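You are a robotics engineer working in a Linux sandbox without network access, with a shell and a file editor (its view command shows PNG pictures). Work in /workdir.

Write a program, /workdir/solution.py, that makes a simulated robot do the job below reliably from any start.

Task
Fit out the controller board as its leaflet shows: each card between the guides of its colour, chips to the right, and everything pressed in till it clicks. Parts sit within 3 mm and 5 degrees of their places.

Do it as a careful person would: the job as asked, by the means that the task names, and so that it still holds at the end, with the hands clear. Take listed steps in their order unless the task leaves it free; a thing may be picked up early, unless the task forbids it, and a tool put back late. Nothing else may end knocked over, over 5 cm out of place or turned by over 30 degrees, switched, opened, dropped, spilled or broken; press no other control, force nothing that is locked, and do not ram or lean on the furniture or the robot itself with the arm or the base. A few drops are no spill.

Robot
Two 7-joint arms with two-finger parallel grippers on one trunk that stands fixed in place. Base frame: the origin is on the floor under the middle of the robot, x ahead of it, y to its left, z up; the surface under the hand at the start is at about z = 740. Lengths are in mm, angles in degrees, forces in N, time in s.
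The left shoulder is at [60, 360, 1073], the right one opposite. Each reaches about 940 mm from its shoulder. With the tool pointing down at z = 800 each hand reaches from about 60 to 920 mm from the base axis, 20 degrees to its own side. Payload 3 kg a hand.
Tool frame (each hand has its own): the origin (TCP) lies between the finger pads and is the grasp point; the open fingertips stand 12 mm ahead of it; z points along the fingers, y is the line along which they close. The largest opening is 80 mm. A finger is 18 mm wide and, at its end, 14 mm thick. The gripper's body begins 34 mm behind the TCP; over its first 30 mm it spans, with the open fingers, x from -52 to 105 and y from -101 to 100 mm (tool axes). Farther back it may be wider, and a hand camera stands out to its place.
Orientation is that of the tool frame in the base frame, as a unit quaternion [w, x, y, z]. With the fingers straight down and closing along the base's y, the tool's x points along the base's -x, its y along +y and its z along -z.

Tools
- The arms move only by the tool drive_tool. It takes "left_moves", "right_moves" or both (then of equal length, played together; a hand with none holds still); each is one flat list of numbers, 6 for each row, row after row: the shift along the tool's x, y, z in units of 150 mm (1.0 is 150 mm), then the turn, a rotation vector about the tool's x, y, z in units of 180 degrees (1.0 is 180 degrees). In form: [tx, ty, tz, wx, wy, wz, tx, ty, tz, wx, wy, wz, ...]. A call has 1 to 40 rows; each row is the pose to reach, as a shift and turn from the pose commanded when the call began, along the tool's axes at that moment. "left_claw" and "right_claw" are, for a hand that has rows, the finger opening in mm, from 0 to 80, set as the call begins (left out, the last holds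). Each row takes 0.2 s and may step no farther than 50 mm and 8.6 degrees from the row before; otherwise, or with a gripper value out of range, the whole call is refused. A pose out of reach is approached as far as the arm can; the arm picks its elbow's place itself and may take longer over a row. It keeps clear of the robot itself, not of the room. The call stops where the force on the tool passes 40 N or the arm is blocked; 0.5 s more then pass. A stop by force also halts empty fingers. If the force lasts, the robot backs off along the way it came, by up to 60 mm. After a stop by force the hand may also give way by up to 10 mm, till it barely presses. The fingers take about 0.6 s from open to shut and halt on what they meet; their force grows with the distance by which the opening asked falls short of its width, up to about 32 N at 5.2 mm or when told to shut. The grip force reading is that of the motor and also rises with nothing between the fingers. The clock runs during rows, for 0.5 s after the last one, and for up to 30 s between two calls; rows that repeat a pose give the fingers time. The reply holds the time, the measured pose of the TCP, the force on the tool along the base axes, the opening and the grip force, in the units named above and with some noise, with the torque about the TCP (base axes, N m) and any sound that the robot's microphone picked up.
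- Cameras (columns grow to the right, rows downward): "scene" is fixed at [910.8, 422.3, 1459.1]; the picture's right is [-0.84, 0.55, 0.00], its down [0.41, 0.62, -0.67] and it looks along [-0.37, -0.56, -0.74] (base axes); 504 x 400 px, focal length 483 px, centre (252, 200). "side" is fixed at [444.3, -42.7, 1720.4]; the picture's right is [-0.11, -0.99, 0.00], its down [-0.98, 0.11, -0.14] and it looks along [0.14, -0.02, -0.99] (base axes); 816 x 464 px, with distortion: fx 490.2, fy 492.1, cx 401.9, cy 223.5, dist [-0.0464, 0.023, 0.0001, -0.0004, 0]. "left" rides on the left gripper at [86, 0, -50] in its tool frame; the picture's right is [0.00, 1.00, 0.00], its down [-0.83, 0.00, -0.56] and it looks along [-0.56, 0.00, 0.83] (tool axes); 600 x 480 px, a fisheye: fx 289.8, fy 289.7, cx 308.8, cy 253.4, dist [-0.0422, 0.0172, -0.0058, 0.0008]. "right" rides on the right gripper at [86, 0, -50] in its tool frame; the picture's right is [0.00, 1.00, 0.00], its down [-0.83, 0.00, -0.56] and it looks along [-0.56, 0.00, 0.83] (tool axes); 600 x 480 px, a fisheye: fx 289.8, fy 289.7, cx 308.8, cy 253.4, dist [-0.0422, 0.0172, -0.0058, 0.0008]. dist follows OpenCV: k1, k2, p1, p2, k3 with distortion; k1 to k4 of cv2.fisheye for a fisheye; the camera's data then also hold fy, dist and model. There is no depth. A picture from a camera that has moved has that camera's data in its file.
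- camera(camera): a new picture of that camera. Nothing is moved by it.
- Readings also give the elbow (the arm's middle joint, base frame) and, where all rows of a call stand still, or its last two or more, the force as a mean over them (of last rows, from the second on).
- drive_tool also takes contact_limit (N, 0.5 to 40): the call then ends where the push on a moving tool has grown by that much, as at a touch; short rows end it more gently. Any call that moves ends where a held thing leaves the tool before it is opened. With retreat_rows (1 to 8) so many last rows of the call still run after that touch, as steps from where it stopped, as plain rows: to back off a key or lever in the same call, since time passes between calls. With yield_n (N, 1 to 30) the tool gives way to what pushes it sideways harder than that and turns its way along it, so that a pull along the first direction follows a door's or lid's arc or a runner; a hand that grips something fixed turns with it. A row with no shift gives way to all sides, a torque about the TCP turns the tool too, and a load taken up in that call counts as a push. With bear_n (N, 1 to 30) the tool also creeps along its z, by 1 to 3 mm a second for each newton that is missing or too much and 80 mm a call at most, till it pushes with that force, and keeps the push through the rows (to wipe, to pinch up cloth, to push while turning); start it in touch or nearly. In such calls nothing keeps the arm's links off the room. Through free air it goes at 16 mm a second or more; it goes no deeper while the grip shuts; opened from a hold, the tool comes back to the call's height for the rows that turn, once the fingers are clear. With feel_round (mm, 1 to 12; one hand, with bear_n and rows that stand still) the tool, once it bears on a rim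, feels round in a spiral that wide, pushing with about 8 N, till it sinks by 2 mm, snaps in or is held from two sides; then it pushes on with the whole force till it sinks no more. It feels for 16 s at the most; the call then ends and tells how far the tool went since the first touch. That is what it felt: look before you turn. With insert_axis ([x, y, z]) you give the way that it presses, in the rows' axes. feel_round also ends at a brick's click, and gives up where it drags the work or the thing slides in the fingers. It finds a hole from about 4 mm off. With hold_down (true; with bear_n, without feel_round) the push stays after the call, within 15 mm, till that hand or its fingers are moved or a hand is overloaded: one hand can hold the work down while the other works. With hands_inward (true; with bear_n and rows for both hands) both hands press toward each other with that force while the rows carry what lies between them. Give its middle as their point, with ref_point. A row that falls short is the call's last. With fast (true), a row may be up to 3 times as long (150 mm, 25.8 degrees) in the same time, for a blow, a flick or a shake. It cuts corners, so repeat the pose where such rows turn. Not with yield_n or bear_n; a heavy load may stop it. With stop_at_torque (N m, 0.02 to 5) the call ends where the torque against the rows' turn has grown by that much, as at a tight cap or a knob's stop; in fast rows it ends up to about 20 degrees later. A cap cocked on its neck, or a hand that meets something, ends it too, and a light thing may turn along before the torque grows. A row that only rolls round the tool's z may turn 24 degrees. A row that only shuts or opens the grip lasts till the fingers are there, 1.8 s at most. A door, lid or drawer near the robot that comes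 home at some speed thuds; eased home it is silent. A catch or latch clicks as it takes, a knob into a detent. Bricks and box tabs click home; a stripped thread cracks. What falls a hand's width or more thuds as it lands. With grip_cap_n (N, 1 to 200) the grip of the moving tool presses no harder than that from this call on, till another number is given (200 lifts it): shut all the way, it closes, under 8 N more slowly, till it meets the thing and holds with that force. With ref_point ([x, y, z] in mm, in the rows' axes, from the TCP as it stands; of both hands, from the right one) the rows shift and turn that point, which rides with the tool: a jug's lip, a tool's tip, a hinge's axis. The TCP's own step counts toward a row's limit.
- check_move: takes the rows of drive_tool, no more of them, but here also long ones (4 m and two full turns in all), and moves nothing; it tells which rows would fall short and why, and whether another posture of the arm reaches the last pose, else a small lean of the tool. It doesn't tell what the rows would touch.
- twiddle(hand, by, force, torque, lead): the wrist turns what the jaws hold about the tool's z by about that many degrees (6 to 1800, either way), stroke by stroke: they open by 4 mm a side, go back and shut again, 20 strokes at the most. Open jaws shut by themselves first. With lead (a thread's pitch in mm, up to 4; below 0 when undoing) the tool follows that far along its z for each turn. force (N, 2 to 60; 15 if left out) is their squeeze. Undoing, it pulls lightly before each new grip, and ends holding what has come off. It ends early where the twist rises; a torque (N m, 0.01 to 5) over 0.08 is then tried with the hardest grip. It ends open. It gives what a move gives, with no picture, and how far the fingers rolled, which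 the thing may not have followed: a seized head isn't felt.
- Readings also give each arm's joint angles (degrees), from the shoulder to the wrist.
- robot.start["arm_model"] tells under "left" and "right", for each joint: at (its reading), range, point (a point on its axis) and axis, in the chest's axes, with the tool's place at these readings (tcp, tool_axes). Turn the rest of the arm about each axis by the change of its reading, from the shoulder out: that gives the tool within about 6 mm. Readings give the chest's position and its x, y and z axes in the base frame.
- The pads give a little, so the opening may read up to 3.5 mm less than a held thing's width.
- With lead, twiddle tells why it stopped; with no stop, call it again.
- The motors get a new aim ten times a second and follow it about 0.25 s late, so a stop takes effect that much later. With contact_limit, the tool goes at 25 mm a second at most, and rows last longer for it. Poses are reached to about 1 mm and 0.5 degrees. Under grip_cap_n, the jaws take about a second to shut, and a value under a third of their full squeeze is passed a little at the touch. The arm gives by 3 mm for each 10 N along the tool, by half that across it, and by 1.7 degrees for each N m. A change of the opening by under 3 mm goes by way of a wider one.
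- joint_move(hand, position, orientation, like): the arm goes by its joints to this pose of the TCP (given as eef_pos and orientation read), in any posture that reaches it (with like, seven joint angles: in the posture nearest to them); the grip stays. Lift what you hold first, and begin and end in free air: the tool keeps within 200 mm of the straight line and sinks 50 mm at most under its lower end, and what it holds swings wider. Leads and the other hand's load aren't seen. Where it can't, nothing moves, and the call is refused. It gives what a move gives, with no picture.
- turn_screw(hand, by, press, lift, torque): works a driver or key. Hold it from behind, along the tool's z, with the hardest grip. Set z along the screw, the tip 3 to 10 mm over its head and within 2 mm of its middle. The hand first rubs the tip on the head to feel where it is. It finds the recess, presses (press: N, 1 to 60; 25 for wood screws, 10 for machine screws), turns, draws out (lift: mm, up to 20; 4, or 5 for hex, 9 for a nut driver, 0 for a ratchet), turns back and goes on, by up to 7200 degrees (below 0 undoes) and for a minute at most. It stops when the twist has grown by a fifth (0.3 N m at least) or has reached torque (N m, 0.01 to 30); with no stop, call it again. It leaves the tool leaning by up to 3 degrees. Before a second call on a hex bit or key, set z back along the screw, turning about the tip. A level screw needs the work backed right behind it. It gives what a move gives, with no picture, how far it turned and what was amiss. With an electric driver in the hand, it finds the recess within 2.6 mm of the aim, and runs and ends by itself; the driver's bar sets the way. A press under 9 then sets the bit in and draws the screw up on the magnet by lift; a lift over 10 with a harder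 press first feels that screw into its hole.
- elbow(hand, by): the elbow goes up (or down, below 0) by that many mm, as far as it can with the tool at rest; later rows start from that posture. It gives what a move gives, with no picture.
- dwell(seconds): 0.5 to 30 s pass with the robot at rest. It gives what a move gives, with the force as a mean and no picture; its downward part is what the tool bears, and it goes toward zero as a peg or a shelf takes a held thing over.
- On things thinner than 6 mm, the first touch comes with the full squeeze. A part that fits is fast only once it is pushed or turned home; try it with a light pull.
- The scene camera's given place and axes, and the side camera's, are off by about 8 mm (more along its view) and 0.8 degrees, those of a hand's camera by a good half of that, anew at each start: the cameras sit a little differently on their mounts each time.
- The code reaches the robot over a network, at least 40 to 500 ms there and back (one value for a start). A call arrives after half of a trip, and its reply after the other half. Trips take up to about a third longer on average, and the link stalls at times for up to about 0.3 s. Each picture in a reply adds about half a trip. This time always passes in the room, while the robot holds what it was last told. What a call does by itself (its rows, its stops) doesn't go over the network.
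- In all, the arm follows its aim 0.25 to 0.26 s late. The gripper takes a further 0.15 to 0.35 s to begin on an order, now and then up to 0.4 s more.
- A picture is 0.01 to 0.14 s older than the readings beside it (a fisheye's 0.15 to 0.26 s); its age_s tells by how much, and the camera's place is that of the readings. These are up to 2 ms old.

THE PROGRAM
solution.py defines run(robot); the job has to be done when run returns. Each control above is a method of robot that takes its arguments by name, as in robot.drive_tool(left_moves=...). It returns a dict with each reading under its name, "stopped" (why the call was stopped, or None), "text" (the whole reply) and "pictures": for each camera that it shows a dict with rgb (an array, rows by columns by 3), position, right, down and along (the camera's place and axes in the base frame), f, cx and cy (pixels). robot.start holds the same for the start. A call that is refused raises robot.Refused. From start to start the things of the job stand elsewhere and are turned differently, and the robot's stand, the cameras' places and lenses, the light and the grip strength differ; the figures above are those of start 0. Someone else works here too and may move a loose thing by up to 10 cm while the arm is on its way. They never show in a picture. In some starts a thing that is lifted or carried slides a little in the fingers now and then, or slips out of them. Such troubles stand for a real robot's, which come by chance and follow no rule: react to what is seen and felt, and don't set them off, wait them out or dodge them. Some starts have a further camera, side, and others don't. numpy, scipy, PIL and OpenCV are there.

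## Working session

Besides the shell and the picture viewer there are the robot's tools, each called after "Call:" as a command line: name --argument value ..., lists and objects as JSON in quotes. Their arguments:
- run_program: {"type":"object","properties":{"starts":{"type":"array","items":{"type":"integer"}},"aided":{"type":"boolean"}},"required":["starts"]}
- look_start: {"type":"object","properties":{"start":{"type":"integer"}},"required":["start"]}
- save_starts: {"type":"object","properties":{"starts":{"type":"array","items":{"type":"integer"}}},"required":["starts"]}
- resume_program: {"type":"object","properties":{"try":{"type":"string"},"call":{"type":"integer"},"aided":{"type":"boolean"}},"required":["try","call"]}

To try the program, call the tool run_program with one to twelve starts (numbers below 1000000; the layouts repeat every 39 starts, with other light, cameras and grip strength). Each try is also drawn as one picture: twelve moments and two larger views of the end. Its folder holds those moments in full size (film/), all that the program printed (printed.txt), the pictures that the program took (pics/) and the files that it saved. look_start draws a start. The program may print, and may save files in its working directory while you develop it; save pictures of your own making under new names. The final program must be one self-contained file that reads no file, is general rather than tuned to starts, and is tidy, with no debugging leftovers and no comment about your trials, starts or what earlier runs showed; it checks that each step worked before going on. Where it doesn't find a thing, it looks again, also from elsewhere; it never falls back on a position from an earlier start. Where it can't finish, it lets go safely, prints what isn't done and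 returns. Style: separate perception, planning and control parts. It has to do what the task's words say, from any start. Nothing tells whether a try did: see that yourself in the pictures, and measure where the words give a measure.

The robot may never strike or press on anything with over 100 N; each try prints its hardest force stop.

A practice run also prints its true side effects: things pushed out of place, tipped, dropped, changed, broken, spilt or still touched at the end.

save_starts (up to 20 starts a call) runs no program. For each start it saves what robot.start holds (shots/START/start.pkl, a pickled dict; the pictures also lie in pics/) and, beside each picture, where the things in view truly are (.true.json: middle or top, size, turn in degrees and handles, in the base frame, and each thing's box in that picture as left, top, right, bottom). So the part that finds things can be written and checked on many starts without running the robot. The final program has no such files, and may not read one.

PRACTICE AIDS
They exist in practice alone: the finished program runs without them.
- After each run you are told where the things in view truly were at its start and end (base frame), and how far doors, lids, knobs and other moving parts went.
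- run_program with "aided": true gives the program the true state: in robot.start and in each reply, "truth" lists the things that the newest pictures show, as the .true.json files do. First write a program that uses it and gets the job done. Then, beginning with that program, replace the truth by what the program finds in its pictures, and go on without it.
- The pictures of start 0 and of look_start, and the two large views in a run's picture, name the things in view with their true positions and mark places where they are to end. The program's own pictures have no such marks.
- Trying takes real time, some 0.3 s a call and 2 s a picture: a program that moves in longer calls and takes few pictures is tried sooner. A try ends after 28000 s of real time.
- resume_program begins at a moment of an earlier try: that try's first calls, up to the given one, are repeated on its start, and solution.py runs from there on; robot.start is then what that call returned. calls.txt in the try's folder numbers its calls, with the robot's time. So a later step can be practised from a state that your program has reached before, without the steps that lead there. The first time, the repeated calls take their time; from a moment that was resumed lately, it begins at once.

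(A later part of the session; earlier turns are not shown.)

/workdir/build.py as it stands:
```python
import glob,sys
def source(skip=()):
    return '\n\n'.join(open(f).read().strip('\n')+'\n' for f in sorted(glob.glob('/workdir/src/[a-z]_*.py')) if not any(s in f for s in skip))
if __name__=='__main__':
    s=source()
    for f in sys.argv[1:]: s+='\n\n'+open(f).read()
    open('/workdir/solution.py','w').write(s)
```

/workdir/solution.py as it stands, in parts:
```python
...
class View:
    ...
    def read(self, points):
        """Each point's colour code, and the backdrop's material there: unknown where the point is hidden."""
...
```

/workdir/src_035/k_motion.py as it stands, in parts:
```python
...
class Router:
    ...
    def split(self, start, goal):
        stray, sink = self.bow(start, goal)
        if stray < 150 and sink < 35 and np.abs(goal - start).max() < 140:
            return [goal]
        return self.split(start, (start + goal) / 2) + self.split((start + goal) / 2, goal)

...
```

```bash
cd /workdir; cat src/c_view.py src/d_edges.py src/e_search.py
```

```text
# ======================================================================================
# Perception
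# ======================================================================================

LEVELS, BRIGHTEST = 80, 3.2


def material_chances():
    """For each colour code, the chance that a pixel of that colour shows each material."""
    colour = (grid(*[np.arange(LEVELS)] * 3).astype(np.float32) + 0.5) ** 2 / LEVELS ** 2 * BRIGHTEST
    densities = []
    for *usual, darker, brighter in COLOURS.values():
        level = colour @ unit(np.float32(usual))
        variance = 0.02 ** 2 + ((0.012 + 0.06 * np.std(usual) / np.mean(usual)) * level) ** 2
        hue = ((colour ** 2).sum(1) - level ** 2) / variance
        shade = np.log((level + 0.05) / (np.linalg.norm(usual) + 0.05))
        shade /= np.where(shade < 0, darker, brighter)
        scale = variance * (darker + brighter) * (level + 0.05)
        densities.append(np.float32((1 + hue / 4) ** -3 * (1 + shade ** 2 / 4) ** -2.5 / scale))
    densities = np.transpose(densities + [np.full(len(colour), 0.3, np.float32)])
    mix = np.eye(len(MATERIALS), dtype=np.float32)
    for material, lookalike, share in LOOKALIKES:
        mix[MATERIALS.index(lookalike), MATERIALS.index(material)] = share
    return densities / densities.sum(1, keepdims=True) @ mix


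CHANCES = material_chances()


class Lens:
    """Directions to pixels and back, for a fisheye or a pinhole camera."""

    def __init__(self, picture):
        self.size = np.array(picture["rgb"].shape[1::-1])
        self.focal = np.array([picture["f"], picture.get("fy", picture["f"])])
        self.centre = np.array([picture["cx"], picture["cy"]])
        k = list(picture.get("dist", [0] * 5))
        fisheye = picture.get("model") == "fisheye"
        self.angles = np.linspace(0, 1.04 if fisheye else 0.85, 500)
        plain = self.angles if fisheye else np.tan(self.angles)
        self.radii = plain * np.polyval((k if fisheye else k[:2])[::-1] + [1], plain ** 2)

    def project(self, points):
        """Pixels of points in the camera's frame; those out of the field of view land far outside."""
        aside = np.hypot(points[..., 0], points[..., 1]) + 1e-9
        radius = np.interp(np.arctan2(aside, points[..., 2]), self.angles, self.radii, right=50)
        return self.centre + self.focal * points[..., :2] * (radius / aside)[..., None]

    def rays(self, pixels):
        plane = (pixels - self.centre) / self.focal
        angle = np.interp(np.linalg.norm(plane, axis=-1, keepdims=True), self.radii, self.angles)
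        return np.concatenate([unit(plane) * np.sin(angle), np.cos(angle)], -1)

    def shows(self, pixels, border=2):
        inside = (pixels >= border) & (pixels <= self.size - 1 - border)
        plane = (pixels - self.centre) / self.focal
        return inside[..., 0] & inside[..., 1] & (np.hypot(plane[..., 0], plane[..., 1]) < self.radii[-1])


class View:
    """One picture, the place it was taken from and the hand that stands in it."""

    def __init__(self, picture, camera, tool=None, opening=0.0, table_colour=None):
        self.camera, self.lens = camera, Lens(picture)
        left, _, right = np.linalg.svd(np.transpose([picture["right"], picture["down"], picture["along"]]))
        self.pose = self.stated = frame(picture["position"], left @ right)
        self.hand = [] if tool is None else [hand_solids(opening - 1)[0].at(tool),
                                             box("unknown", (44, 204), (-55, -32)).at(tool)]
        self.rgb = np.ascontiguousarray(picture["rgb"], np.float32)
        self.table_colour = self.commonest_colour() if table_colour is None else table_colour
        self.rgb /= self.table_colour
        self.codes = self.encode(cv2.GaussianBlur(self.rgb, (0, 0), 0.6))
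        self.depth = self.backdrop = None

    @property
    def eye(self):
        return self.pose[:3, 3]

    def project(self, points):
        return self.lens.project((points - self.eye) @ self.pose[:3, :3])

    def rays(self, pixels):
        return self.lens.rays(pixels) @ self.pose[:3, :3].T

    def colours(self, pixels):
        rows = pixels.reshape(len(pixels), -1, 2).astype(np.float32)
        found = cv2.remap(self.rgb, rows, None, cv2.INTER_CUBIC, borderMode=cv2.BORDER_REPLICATE)
        return found.reshape(pixels.shape[:-1] + (3,))

    def commonest_colour(self):
        """The colour of the bare table."""
        pixels = self.project(grid(np.arange(300, 800, 10), np.arange(-450, 400, 10), [TABLE]))
        logs = np.log(self.colours(pixels[self.lens.shows(pixels)]).clip(0) + 1)
        hues = logs - logs.mean(1, keepdims=True)
        alike = np.linalg.norm(hues[::20, None] - hues, axis=-1) < 0.025
        return np.exp(np.median(logs[alike[alike.sum(1).argmax()]], 0)) - 1

    @staticmethod
    def encode(colours):
        levels = (np.sqrt(np.clip(colours / BRIGHTEST, 0, 0.999)) * LEVELS).astype(np.int32)
        return (levels[..., 0] * LEVELS + levels[..., 1]) * LEVELS + levels[..., 2]

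    def cast(self, solids, rays):
        """What lies first along each ray, the table included: its distance and material."""
        ground = (TABLE - self.eye[2]) / np.minimum(rays[:, 2], -1e-6)
        if not solids + self.hand:
            return ground, np.full(len(rays), GROUND)
        distance, material = join(solids + self.hand).cast(self.eye, rays)
        return np.minimum(distance, ground), np.where(distance < ground, material, GROUND)

    def paint(self, solids, anew=False):
        """Add solids to the backdrop: what is known to stand in the picture, at every second pixel."""
        pixels = grid(*(np.arange(0, size, 2) for size in self.lens.size))
        distance, material = self.cast(solids, self.rays(pixels))
        if not anew:
            material = np.where(distance < self.depth, material, self.backdrop)
            distance = np.minimum(distance, self.depth)
        self.depth, self.backdrop = distance.astype(np.float32), material.astype(np.int8)

    def read(self, points):
        """Each point's colour code, and the backdrop's material there: unknown where the point is hidden."""
        pixels = self.project(points)
        x, y = (np.clip(pixels[..., k] + 0.5, 0, self.lens.size[k] - 1).astype(np.int32) for k in (0, 1))
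        cells = x // 2 * ((self.lens.size[1] + 1) // 2) + y // 2
        seen = self.lens.shows(pixels) & (((points - self.eye) ** 2).sum(-1) < (self.depth[cells] + 6) ** 2)
        return self.codes[y, x], np.where(seen, self.backdrop[cells], UNKNOWN)
class Edges:
    """The visible edge points of a shape, and how much the picture looks like each one along its normal."""

    def __init__(self, view, shape, pose, others, reach):
        edges, rotation, solids = shape.edges, pose[:3, :3], others + [shape.solids.at(pose)]
        points = carry(pose, edges[:, :3])
        sight = points - view.eye
        first, second = (np.einsum("ni,ni->n", edges[:, k:k + 3] @ rotation.T, sight) < 0 for k in (6, 9))
        keep = np.where(edges[:, 13] > 0, first ^ second, first | second) & view.lens.shows(view.project(points), 6)
        keep[keep] = view.cast(solids, unit(sight[keep]))[0] > np.linalg.norm(sight[keep], axis=1) - 1
        self.points, self.rows, self.enough = points[keep], np.arange(keep.sum()), keep.sum() > 3
        if not self.enough:
            return
        pixels = view.project(self.points)
        motion = np.stack([view.project(self.points + 0.01 * axis) - pixels for axis in np.eye(3)], -1) / 0.01
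        along = unit(np.einsum("nij,nj->ni", motion, edges[keep, 3:6] @ rotation.T))
        self.normal = along[:, ::-1] * [1, -1]
        self.gradient = np.einsum("ni,nij->nj", self.normal, motion)
        offsets = np.arange(-2 * reach - 5, 2 * reach + 6) / 2
        line = pixels[:, None] + offsets[:, None] * self.normal[:, None]
        profile = view.colours(line[:, :, None] + np.array([-0.7, 0.7])[:, None] * along[:, None, None]).mean(2)
        self.slope = np.linalg.norm(profile[:, 5:-3] - profile[:, 3:-5], axis=-1)
        contrast = self.slope / (np.linalg.norm(profile[:, 4:-4], axis=-1) + 0.4)
        beside = view.rays(np.vstack([pixels - 1.5 * self.normal, pixels + 1.5 * self.normal]))
        sides = view.cast(solids, beside)[1].reshape(2, -1, 1)
        chance = np.where(sides == UNKNOWN, 0.6, CHANCES[view.encode(profile), sides])
        fitting = (chance[0, :, :-8] + 0.1) * (chance[1, :, 8:] + 0.1) * np.where(sides[0] == sides[1], 0.4, 1)
        self.strength, self.offsets = contrast / (contrast + 0.1) * fitting, offsets[4:-4]

    def rates(self, pivot):
        """How many pixels each point moves across its edge for shifts and turns along the pivot's axes."""
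        turning = np.radians(np.cross(self.points - pivot[:3, 3], self.gradient))
        return np.hstack([self.gradient @ pivot[:3, :3], turning @ pivot[:3, :3]])

    def support(self, across):
        """For each set of offsets, how well the picture bears it out."""
        columns = np.rint(2 * (across - self.offsets[0])).astype(int).clip(0, len(self.offsets) - 1)
        return self.strength[self.rows, columns].sum(1)

    def match(self, near, sweep):
        """How many pixels off each edge is found, and a weight. The outline first slides by up to sweep pixels."""
        rows, slope = self.rows, self.slope
        shifts = grid(*[np.arange(-sweep, sweep + 1)] * 2)
        across = shifts[np.linalg.norm(shifts, axis=1) <= sweep] @ self.normal.T
        expected = across[self.support(across).argmax()]
        crest = (slope[:, 1:-1] >= slope[:, :-2]) & (slope[:, 1:-1] > slope[:, 2:])
        worth = crest * self.strength[:, 1:-1] * np.exp(-((self.offsets[1:-1] - expected[:, None]) / near) ** 2)
        best = worth.argmax(1) + 1
        before, top, after = (slope[rows, best + k] for k in (-1, 0, 1))
        found = self.offsets[best] + np.clip((after - before) / (4 * (2 * top - before - after) + 1e-6), -0.25, 0.25)
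        return found, self.strength[rows, best] * (worth.max(1) > 0.01) * (np.abs(found - expected) <= near)


def robust_step(rates, found, weight, offset, sigma, scale):
    """Least squares that shrugs off false matches and keeps the unknowns near their expected values."""
    residual = np.zeros(len(found))
    for _ in range(4):
        weighted = rates.T * (weight / (1 + (residual / scale) ** 2))
        step = np.linalg.solve(weighted @ rates + np.diag(sigma ** -2.0), weighted @ found - offset * sigma ** -2.0)
        residual = found - rates @ step
    return step


def refine(views, shape, pose, others, sigma, stages=((4, 0), (3, 0), (2, 0), (2, 0))):
    """Fit a pose to the edges in the views; sigma is its doubt in shift and turn along the base's axes."""
    pivot = frame(carry(pose, shape.body))
    relative, change, sigma = inverse(pivot) @ pose, np.zeros(6), np.maximum(sigma, 1e-3)
    for near, sweep in stages:
        moved = nudged(pivot, change)
        seen = [Edges(view, shape, moved @ relative, others, near + sweep) for view in views]
        matches = [(edges.rates(frame(moved[:3, 3])), *edges.match(near, sweep)) for edges in seen if edges.enough]
        if not matches:
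            break
        rates, found, weight = map(np.concatenate, zip(*matches))
        change += robust_step(rates, found, weight / 2, change, sigma, near / 3)
    return nudged(pivot, change) @ relative
# How freely a thing can shift and turn: lying on the table, standing in a slot, or anywhere.
ON_TABLE, IN_SLOT, ANY_WAY = np.array([[1, 1, 0, 0, 0, 4], [1, 1, 0.05, 0.1, 0.1, 1], [1, 1, 1, 4, 4, 4]])


def votes(views, material, points):
    """How much more the views speak for the material at each point than for the backdrop, from -1 to 1."""
    total, count = 0, 1
    for view in views:
        codes, behind = view.read(points)
        tells = (behind != UNKNOWN) & (behind != material)
        total, count = total + tells * (CHANCES[codes, material] - CHANCES[codes, behind]), count + tells
    return total / count


def merit(views, shape, poses):
    """For each pose, the area of skin in square mm whose pixels the shape explains better than the backdrop."""
    points, normals, own, seen = shape.patches
    points, total = carry(poses, points), 0
    for view in views:
        way = unit(carry(inverse(poses), view.eye) - shape.body)
        area = (way @ normals.T).clip(0) * seen[(way @ WAYS.T).argmax(1)]
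        codes, behind = view.read(points)
        gain = CHANCES[codes, own] - np.where(own == GROUND, 0.5, CHANCES[codes, behind])
        total = total + (area * gain * (behind != UNKNOWN)).sum(1)
    return total


def above_table(shape, poses):
    return shifted(poses, np.multiply.outer((-shape.clearance(poses)).clip(0), EZ))


def search(views, shape, poses, sigma, rounds=6, count=120):
    """Improve on the best of the poses by ever smaller random changes; returns the pose and its merit."""
    poses = above_table(shape, poses)
    random, scores = np.random.default_rng(0), merit(views, shape, poses)
    for k in range(rounds):
        best = np.argsort(-scores)[:10]
        parents = poses[random.choice(best, count)]
        pivots = frame(carry(parents, shape.body))
        trials = nudged(pivots, random.normal(size=(count, 6)) * sigma * 0.7 ** k) @ inverse(pivots) @ parents
        trials = above_table(shape, trials)
        poses, scores = np.concatenate([poses[best], trials]), np.append(scores[best], merit(views, shape, trials))
    return poses[scores.argmax()], scores.max()


def agreement(views, shape, pose, others):
    """How much better the shape explains the pixels it covers than the backdrop does.

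    Returns that gain, from -1 to 1, and the area in square mm that it is drawn from, over all views.
    """
    gain, area, skin = 0.0, 1e-6, carry(pose, shape.skin)
    for view in views:
        outline = view.project(skin)
        outline = outline[view.lens.shows(outline)]
        if len(outline) < 4:
            continue
        stride = int(np.sqrt(np.ptp(outline, axis=0).prod() / 1500)) + 1
        pixels = grid(*(np.arange(int(low), high, stride) for low, high in zip(outline.min(0), outline.max(0) + 1)))
        rays = view.rays(pixels)
        distance, material = shape.solids.at(pose).cast(view.eye, rays)
        depth, behind = view.cast(others, rays)
        tells = (distance < depth + 0.5) & (behind != UNKNOWN) & (behind != material) & view.lens.shows(pixels)
        codes = view.codes[tuple(pixels[tells, ::-1].astype(int).T)]
        size = (distance[tells] * stride / view.lens.focal[0]) ** 2
        gain += size @ (CHANCES[codes, material[tells]] - CHANCES[codes, behind[tells]])
        area += size.sum()
    return gain / area, area


def nearest_views(views, place, count=7):
    """The views that show a place from closest by."""
    around = place + grid((-8, 8), (-8, 8), (0, 8))
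    showing = [view for view in views if np.mean(view.read(around)[1] != UNKNOWN) > 0.3]
    return sorted(showing, key=lambda view: np.linalg.norm(view.eye - place))[:count]


def candidates(views, shape, low, high, count=4):
    """The places within a box where the views most speak for the shape's main colour."""
    axes = [np.arange(a, b, 6.0) for a, b in zip(low, high)]
    points = grid(*axes)
    volume = votes(views, shape.colour, points).reshape([len(axis) for axis in axes])
    volume = gaussian_filter(volume.clip(0), (0.8, 0.8, 0.6), mode="nearest").ravel()
    for _ in range(count):
        if volume.max() < 0.12:
            return
        close = np.linalg.norm(points - points[volume.argmax()], axis=1) < 1.3 * np.linalg.norm(shape.half)
        yield np.average(points[close], 0, (volume[close] - 0.6 * volume.max()).clip(0))
        volume[close] = 0


def settled(shape, pose):
    """The pose of rest on the table that this pose nearly is, or None."""
    body = carry(pose, shape.body)
    for rest, spin in itertools.product(shape.rests, shape.spins):
        swing = pose @ spin @ inverse(rest)
        if swing[2, 2] > np.cos(np.radians(9 if shape.turns > 2 else 5)):
            resting = shape.resting(rest, body[:2], np.degrees(np.arctan2(swing[1, 0], swing[0, 0])))
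            return resting if abs(carry(resting, shape.body) - body)[2] < 2 else None
    return None


def freedom(shape, pose):
    """How a thing that stays put in this pose may be off it."""
    if settled(shape, pose) is not None:
        return ON_TABLE
    return IN_SLOT if pose[2, 2] > 0.997 else ANY_WAY / 3


def best_of(views, shape, poses, others, favour):
    """The pose that agrees best with the views, each weighed by its favour, with its gain and area."""
    gains, areas = np.transpose([agreement(views, shape, pose, others) for pose in poses])
    best = (gains * areas * favour).argmax()
    return poses[best], gains[best], areas[best]


def polish(views, shape, pose, others):
    """The exact pose near a rough one."""
    pose = refine(views, shape, pose, others, 3 * ANY_WAY)
    resting = settled(shape, pose)
    if resting is None:
        return above_table(shape, pose)
    return refine(views, shape, resting, others, ON_TABLE, stages=((2, 0),) * 2)


def fit_at(views, shape, place, others):
    """The pose of a thing of this shape near a place, and its agreement with the views."""
    views = nearest_views(views, place)
    if not views:
        return None, -1, 0
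    size, starts = min(np.linalg.norm(shape.half) / 4, 15), []
    for yaws in np.split(np.arange(0, 360, 10), 4)[:max(4 // shape.turns, 1)]:
        starts += [(shape.resting(rest, place[:2], yaws), np.array([size, size, 0, 0, 0, 10])) for rest in shape.rests]
        if shape.entry:
            starts.append((yawed(place, yaws) @ frame(-shape.body), np.array([size, size, size, 2, 2, 10])))
    if shape.entry:
        tumbled = frame(place, Rotation.random(300, random_state=0).as_matrix())
        starts.append((tumbled @ frame(-shape.body), 4 * ANY_WAY))
    guesses = [search(views, shape, poses, sigma, rounds=3, count=50) + (sigma,) for poses, sigma in starts
               if abs(carry(poses[0], shape.body)[2] - place[2]) < 20]
    guesses = [search(views, shape, pose[None], sigma * 0.6)
               for pose, _, sigma in sorted(guesses, key=lambda guess: -guess[1])[:4]]
    poses = [polish(views, shape, pose, others) for pose, score in guesses
             if score > 0.8 * max(other for _, other in guesses)]
    favour = [1 if settled(shape, pose) is None else 1.08 if pose[2, 2] < 0.9 else 1.15 for pose in poses]
    return best_of(views, shape, poses, others, favour) if poses else (None, -1, 0)
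```

```bash
cd /workdir; cat src/f_calibrate.py; sed -n 1,95p src/k_motion.py; python build.py; awk 'length>120' solution.py; python -m pyflakes solution.py 2>&1 | head; python - <<'EOF'
import ast,re
src=open('/workdir/solution.py').read(); tree=ast.parse(src)
names=set()
for n in ast.walk(tree):
    if isinstance(n,(ast.FunctionDef,ast.ClassDef)): names.add(n.name)
    if isinstance(n,ast.Name) and isinstance(n.ctx,ast.Store): names.add(n.id)
    if isinstance(n,ast.Attribute) and isinstance(n.ctx,ast.Store): names.add(n.attr)
    if isinstance(n,ast.arg): names.add(n.arg)
print([n for n in names if len(re.findall(r'\b'+n+r'\b',src))<2])
# unused locals / args
for f in ast.walk(tree):
    if isinstance(f,ast.FunctionDef):
        st={n.id for n in ast.walk(f) if isinstance(n,ast.Name) and isinstance(n.ctx,ast.Store)}|{a.arg for a in f.args.args}
        ld={n.id for n in ast.walk(f) if isinstance(n,ast.Name) and isinstance(n.ctx,ast.Load)}
        u=st-ld-{'_','self'}
        if u: print(f.name,u)
print(len(src.split('\n')))
EOF
```

```text
PRINT_HEIGHT, PRINT_SCALE, PATCH = 12, 1.5, 10


def match_printing(views, board, reach):
    """The same marks of the board's printing in pairs of views: view numbers and rays in the cameras."""
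    axes = [np.arange(-half, half, 1 / PRINT_SCALE) for half in (105, 200)]
    plane = carry(board, grid(*axes, [PRINT_HEIGHT])).reshape(len(axes[0]), -1, 3)
    reach, solids = int(reach * PRINT_SCALE), [SHAPES["board"].solids.at(board)]
    flats, bare = [], []
    for view in views:
        flats.append(view.colours(view.project(plane)).mean(-1))
        points = plane[2::5, 2::5].reshape(-1, 3)
        seen = view.cast(solids, unit(points - view.eye))[1] == CIRCUIT
        seen &= view.lens.shows(view.project(points)) & (np.linalg.norm(points - view.eye, axis=1) < 370)
        seen = cv2.resize(seen.reshape(plane[2::5, 2::5].shape[:2]).astype(np.float32), plane.shape[1::-1])
        bare.append(cv2.blur(seen, (2 * PATCH, 2 * PATCH)) > 0.8)
    matches = []
    for i, flat in enumerate(flats):
        marks = cv2.goodFeaturesToTrack(cv2.GaussianBlur(flat, (0, 0), 1), 40, 0.03, PATCH, blockSize=9,
                                        mask=bare[i].astype(np.uint8))
        marks = [] if marks is None else marks[:, 0, ::-1].astype(int)
        for j in range(i):
            shared = [mark for mark in marks if bare[j][tuple(mark)]]
            if len(shared) < 4:
                continue
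            likeness = [cv2.matchTemplate(window(flats[j], mark, PATCH + reach), window(flat, mark, PATCH),
                                          cv2.TM_CCOEFF_NORMED) for mark in shared]
            votes = cv2.GaussianBlur((np.clip(likeness, 0, 1) ** 6).sum(0), (0, 0), 2)
            common = np.array(np.unravel_index(votes.argmax(), votes.shape))
            for mark, scores in zip(shared, likeness):
                offset, score = summit(window(scores, common, 6))
                if score > 0.8:
                    moved = np.append((common - reach + offset) / PRINT_SCALE, 0) @ board[:3, :3].T
                    matches.append((i, j, *(unit(plane[tuple(mark)] + shift - views[k].eye) @ views[k].pose[:3, :3]
                                            for k, shift in ((i, 0), (j, moved)))))
    return [np.array(column) for column in zip(*matches)]


def window(image, centre, radius):
    return cv2.getRectSubPix(image, (2 * radius + 1,) * 2, (float(centre[1]), float(centre[0])))


def summit(scores):
    """Where the highest score lies from the middle, between the pixels, and its value."""
    row, column = np.unravel_index(scores.argmax(), scores.shape)
    if min(row, column) == 0 or max(row, column) == len(scores) - 1:
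        return np.zeros(2), 0
    before, top, after = (scores[[row + k, row], [column, column + k]] for k in (-1, 0, 1))
    return [row, column] + (after - before) / (2 * (2 * top - before - after) + 1e-9) - len(scores) // 2, top[0]


def calibrate(views, board, reach):
    """Correct the views' poses such that all agree on the printing.

    Returns how each hand's camera sits off its stated place, and the share of marks that agree.
    """
    matches = match_printing(views, board, reach)
    if not matches:
        return np.zeros((2, 6)), 0
    stated = np.array([view.stated for view in views])
    owner = [HANDS.index(view.camera) for view in views]

    def corrected(unknowns):
        changes = unknowns.reshape(-1, 6)
        return nudged(stated, changes[owner] + changes[2:])

    def gaps(unknowns):
        poses, ends = corrected(unknowns), []
        for index, rays in zip(matches[:2], matches[2:]):
            eye, way = poses[index, :3, 3], np.einsum("nij,nj->ni", poses[index, :3, :3], rays)
            ends.append(eye + way * (TABLE + PRINT_HEIGHT - eye[:, 2:]) / way[:, 2:])
        return (ends[0] - ends[1])[:, :2].ravel()

    sigma = np.array([4, 4, 8, 0.6, 0.6, 0.6] * 2 + [0.15, 0.15, 0.15, 0.04, 0.04, 0.04] * len(views))
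    unknowns = np.zeros(len(sigma))
    for scale in (8, 3, 1, 0.5, 0.3):
        gap = gaps(unknowns)
        rates = np.transpose([gaps(unknowns + step) - gap for step in np.eye(len(sigma)) * 1e-3]) / 1e-3
        unknowns += robust_step(rates, -gap, 2 / scale / (1 + (gap / scale) ** 2), unknowns, sigma, scale)
    for view, pose in zip(views, corrected(unknowns)):
        view.pose = pose
    return unknowns[:12].reshape(2, 6), np.mean(np.abs(gaps(unknowns)) < 0.5)
# ======================================================================================
# Planning
# ======================================================================================

MARGINS = (12, 8, 5, 3, 2, 1)
MARGIN_COSTS = np.array([0, 0.2, 0.6, 1.4, 3, 6, np.inf])
SAFE_HEIGHT = TABLE + 110
DOWN = np.diag([-1.0, 1, -1])


class Kinematics:
    """Joint angles to tool poses and back, for many poses at once."""

    def __init__(self, start, hand):
        model = start["arm_model"][hand]
        chest = frame(start["chest position"], np.transpose(start["chest axes"]))
        self.axes = unit(np.array(model["axis"]) @ chest[:3, :3].T)
        self.points = carry(chest, np.array(model["point"], float))
        self.tool = chest @ frame(model["tcp"], np.transpose(model["tool_axes"]))
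        self.at = np.array(model["at"])
        self.low, self.high = np.transpose(model["range"]) + [[6], [-6]]
        self.cross = np.cross(np.eye(3), self.axes[:, None])
        self.shoulder = self.points[0]
        self.side = np.sign(self.shoulder[1])

    def forward(self, joints):
        """The tool's poses, and a point on and the direction of each joint's axis."""
        angles = np.radians(joints - self.at)[..., None, None]
        turns = np.eye(3) + np.sin(angles) * self.cross + (1 - np.cos(angles)) * (self.cross @ self.cross)
        steps = frame(self.points - (turns @ self.points[..., None])[..., 0], turns)
        links = [steps[..., 0, :, :]]
        for i in range(1, 7):
            links.append(links[-1] @ steps[..., i, :, :])
        links = np.stack(links, -3)
        points = (links[..., :3, :3] @ self.points[..., None])[..., 0] + links[..., :3, 3]
        return links[..., -1, :, :] @ self.tool, points, (links[..., :3, :3] @ self.axes[..., None])[..., 0]

    def solve(self, poses, seeds, rounds=25):
        """Joint angles near the seeds that reach the poses, and whether they do.

        A joint that runs into its limit leaves the work to the others.
        """
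        joints = wanted = np.clip(seeds, self.low, self.high)
        for _ in range(rounds):
            tool, points, axes = self.forward(joints)
            twist = np.cross(tool[:, :3, :3], poses[:, :3, :3], axis=1).sum(2) / 2
            facing = np.einsum("nij,nij->n", tool[:, :3, :3], poses[:, :3, :3]) > 1
            twist = np.where(facing[:, None], twist, unit(twist))
            error = np.hstack([(poses[:, :3, 3] - tool[:, :3, 3]) / 300, twist])
            if np.abs(error).max() < 2e-4:
                break
            jacobian = np.concatenate([np.cross(axes, tool[:, None, :3, 3] - points) / 300, axes], 2)
            weighted = jacobian * np.where(joints == wanted, [1, 1, 0.15, 1, 1, 1, 1], 0.005)[..., None]
            damping = (1e-4 + 0.05 * (error ** 2).sum(1))[:, None, None] * np.eye(6)
            step = weighted @ np.linalg.solve(np.swapaxes(jacobian, 1, 2) @ weighted + damping, error[..., None])
            wanted = joints + np.clip(np.degrees(step[..., 0]), -30, 30)
            joints = np.clip(wanted, self.low, self.high)
        return joints, np.abs(error).max(1) < 1e-3

    def seeds(self, poses, swivel):
        """A posture with the elbow up, turned toward each pose."""
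        wrist = poses[:, :3, 3] - 207 * poses[:, :3, 2] - self.shoulder
        bearing = np.degrees(np.arctan2(wrist[:, 1], wrist[:, 0]))
        joints = np.tile([0.0, 30, swivel, 100, 0, 50, 0], (len(poses), 1))
        joints[:, 0] = bearing * self.axes[0, 2] - swivel * 0.7
        tool, _, axes = self.forward(joints)
        a, b = tool[:, :3, :2], poses[:, :3, :2]
        sine = np.einsum("nij,ni->n", np.cross(a, b, axis=1), axes[:, 6])
        roll = np.degrees(np.arctan2(sine, np.einsum("nij,nij->n", a, b)))
        middle = (self.low[6] + self.high[6]) / 2
        joints[:, 6] = (roll - middle + 180) % 360 - 180 + middle
        return joints

    def stretch(self, poses):
        """The least distance from shoulder to wrist that each pose needs."""
        axis = poses[..., :3, 2]
        offset = poses[..., :3, 3] - 207 * axis - self.shoulder
        along = (offset * axis).sum(-1)
        return np.hypot(along, np.linalg.norm(offset - along[..., None] * axis, axis=-1) - 88)

    def bulk(self, joints):
        """Points on the skin of the elbow, the forearm and the wrist."""
        tool, points, _ = self.forward(joints)
        elbow, wrist = points[:, 3], points[:, 4]
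        balls = ((elbow, 128), (0.6 * elbow + 0.4 * wrist, 105), (0.25 * elbow + 0.75 * wrist, 105), (wrist, 75),
                 (carry(tool, -190 * EZ), 65))
        ways = unit(grid((-1, 0, 1), (-1, 0, 1), (-1, 0)))
        return np.concatenate([centre[:, None] + radius * ways for centre, radius in balls], 1)


class Terrain:
    """The height of everything as seen from above, grown sideways by each of the margins."""

    CORNER, SIZE = np.array([100, -900]), np.array([1200, 1600])

python3.13: No module named pyflakes
['run']
2158
```

```bash
cd /workdir; python build.py; md5sum solution.py; cp solution.py tmp/solution_038.py
```

```text
426579abf8c24d4a6dd437515ac54971  solution.py
```

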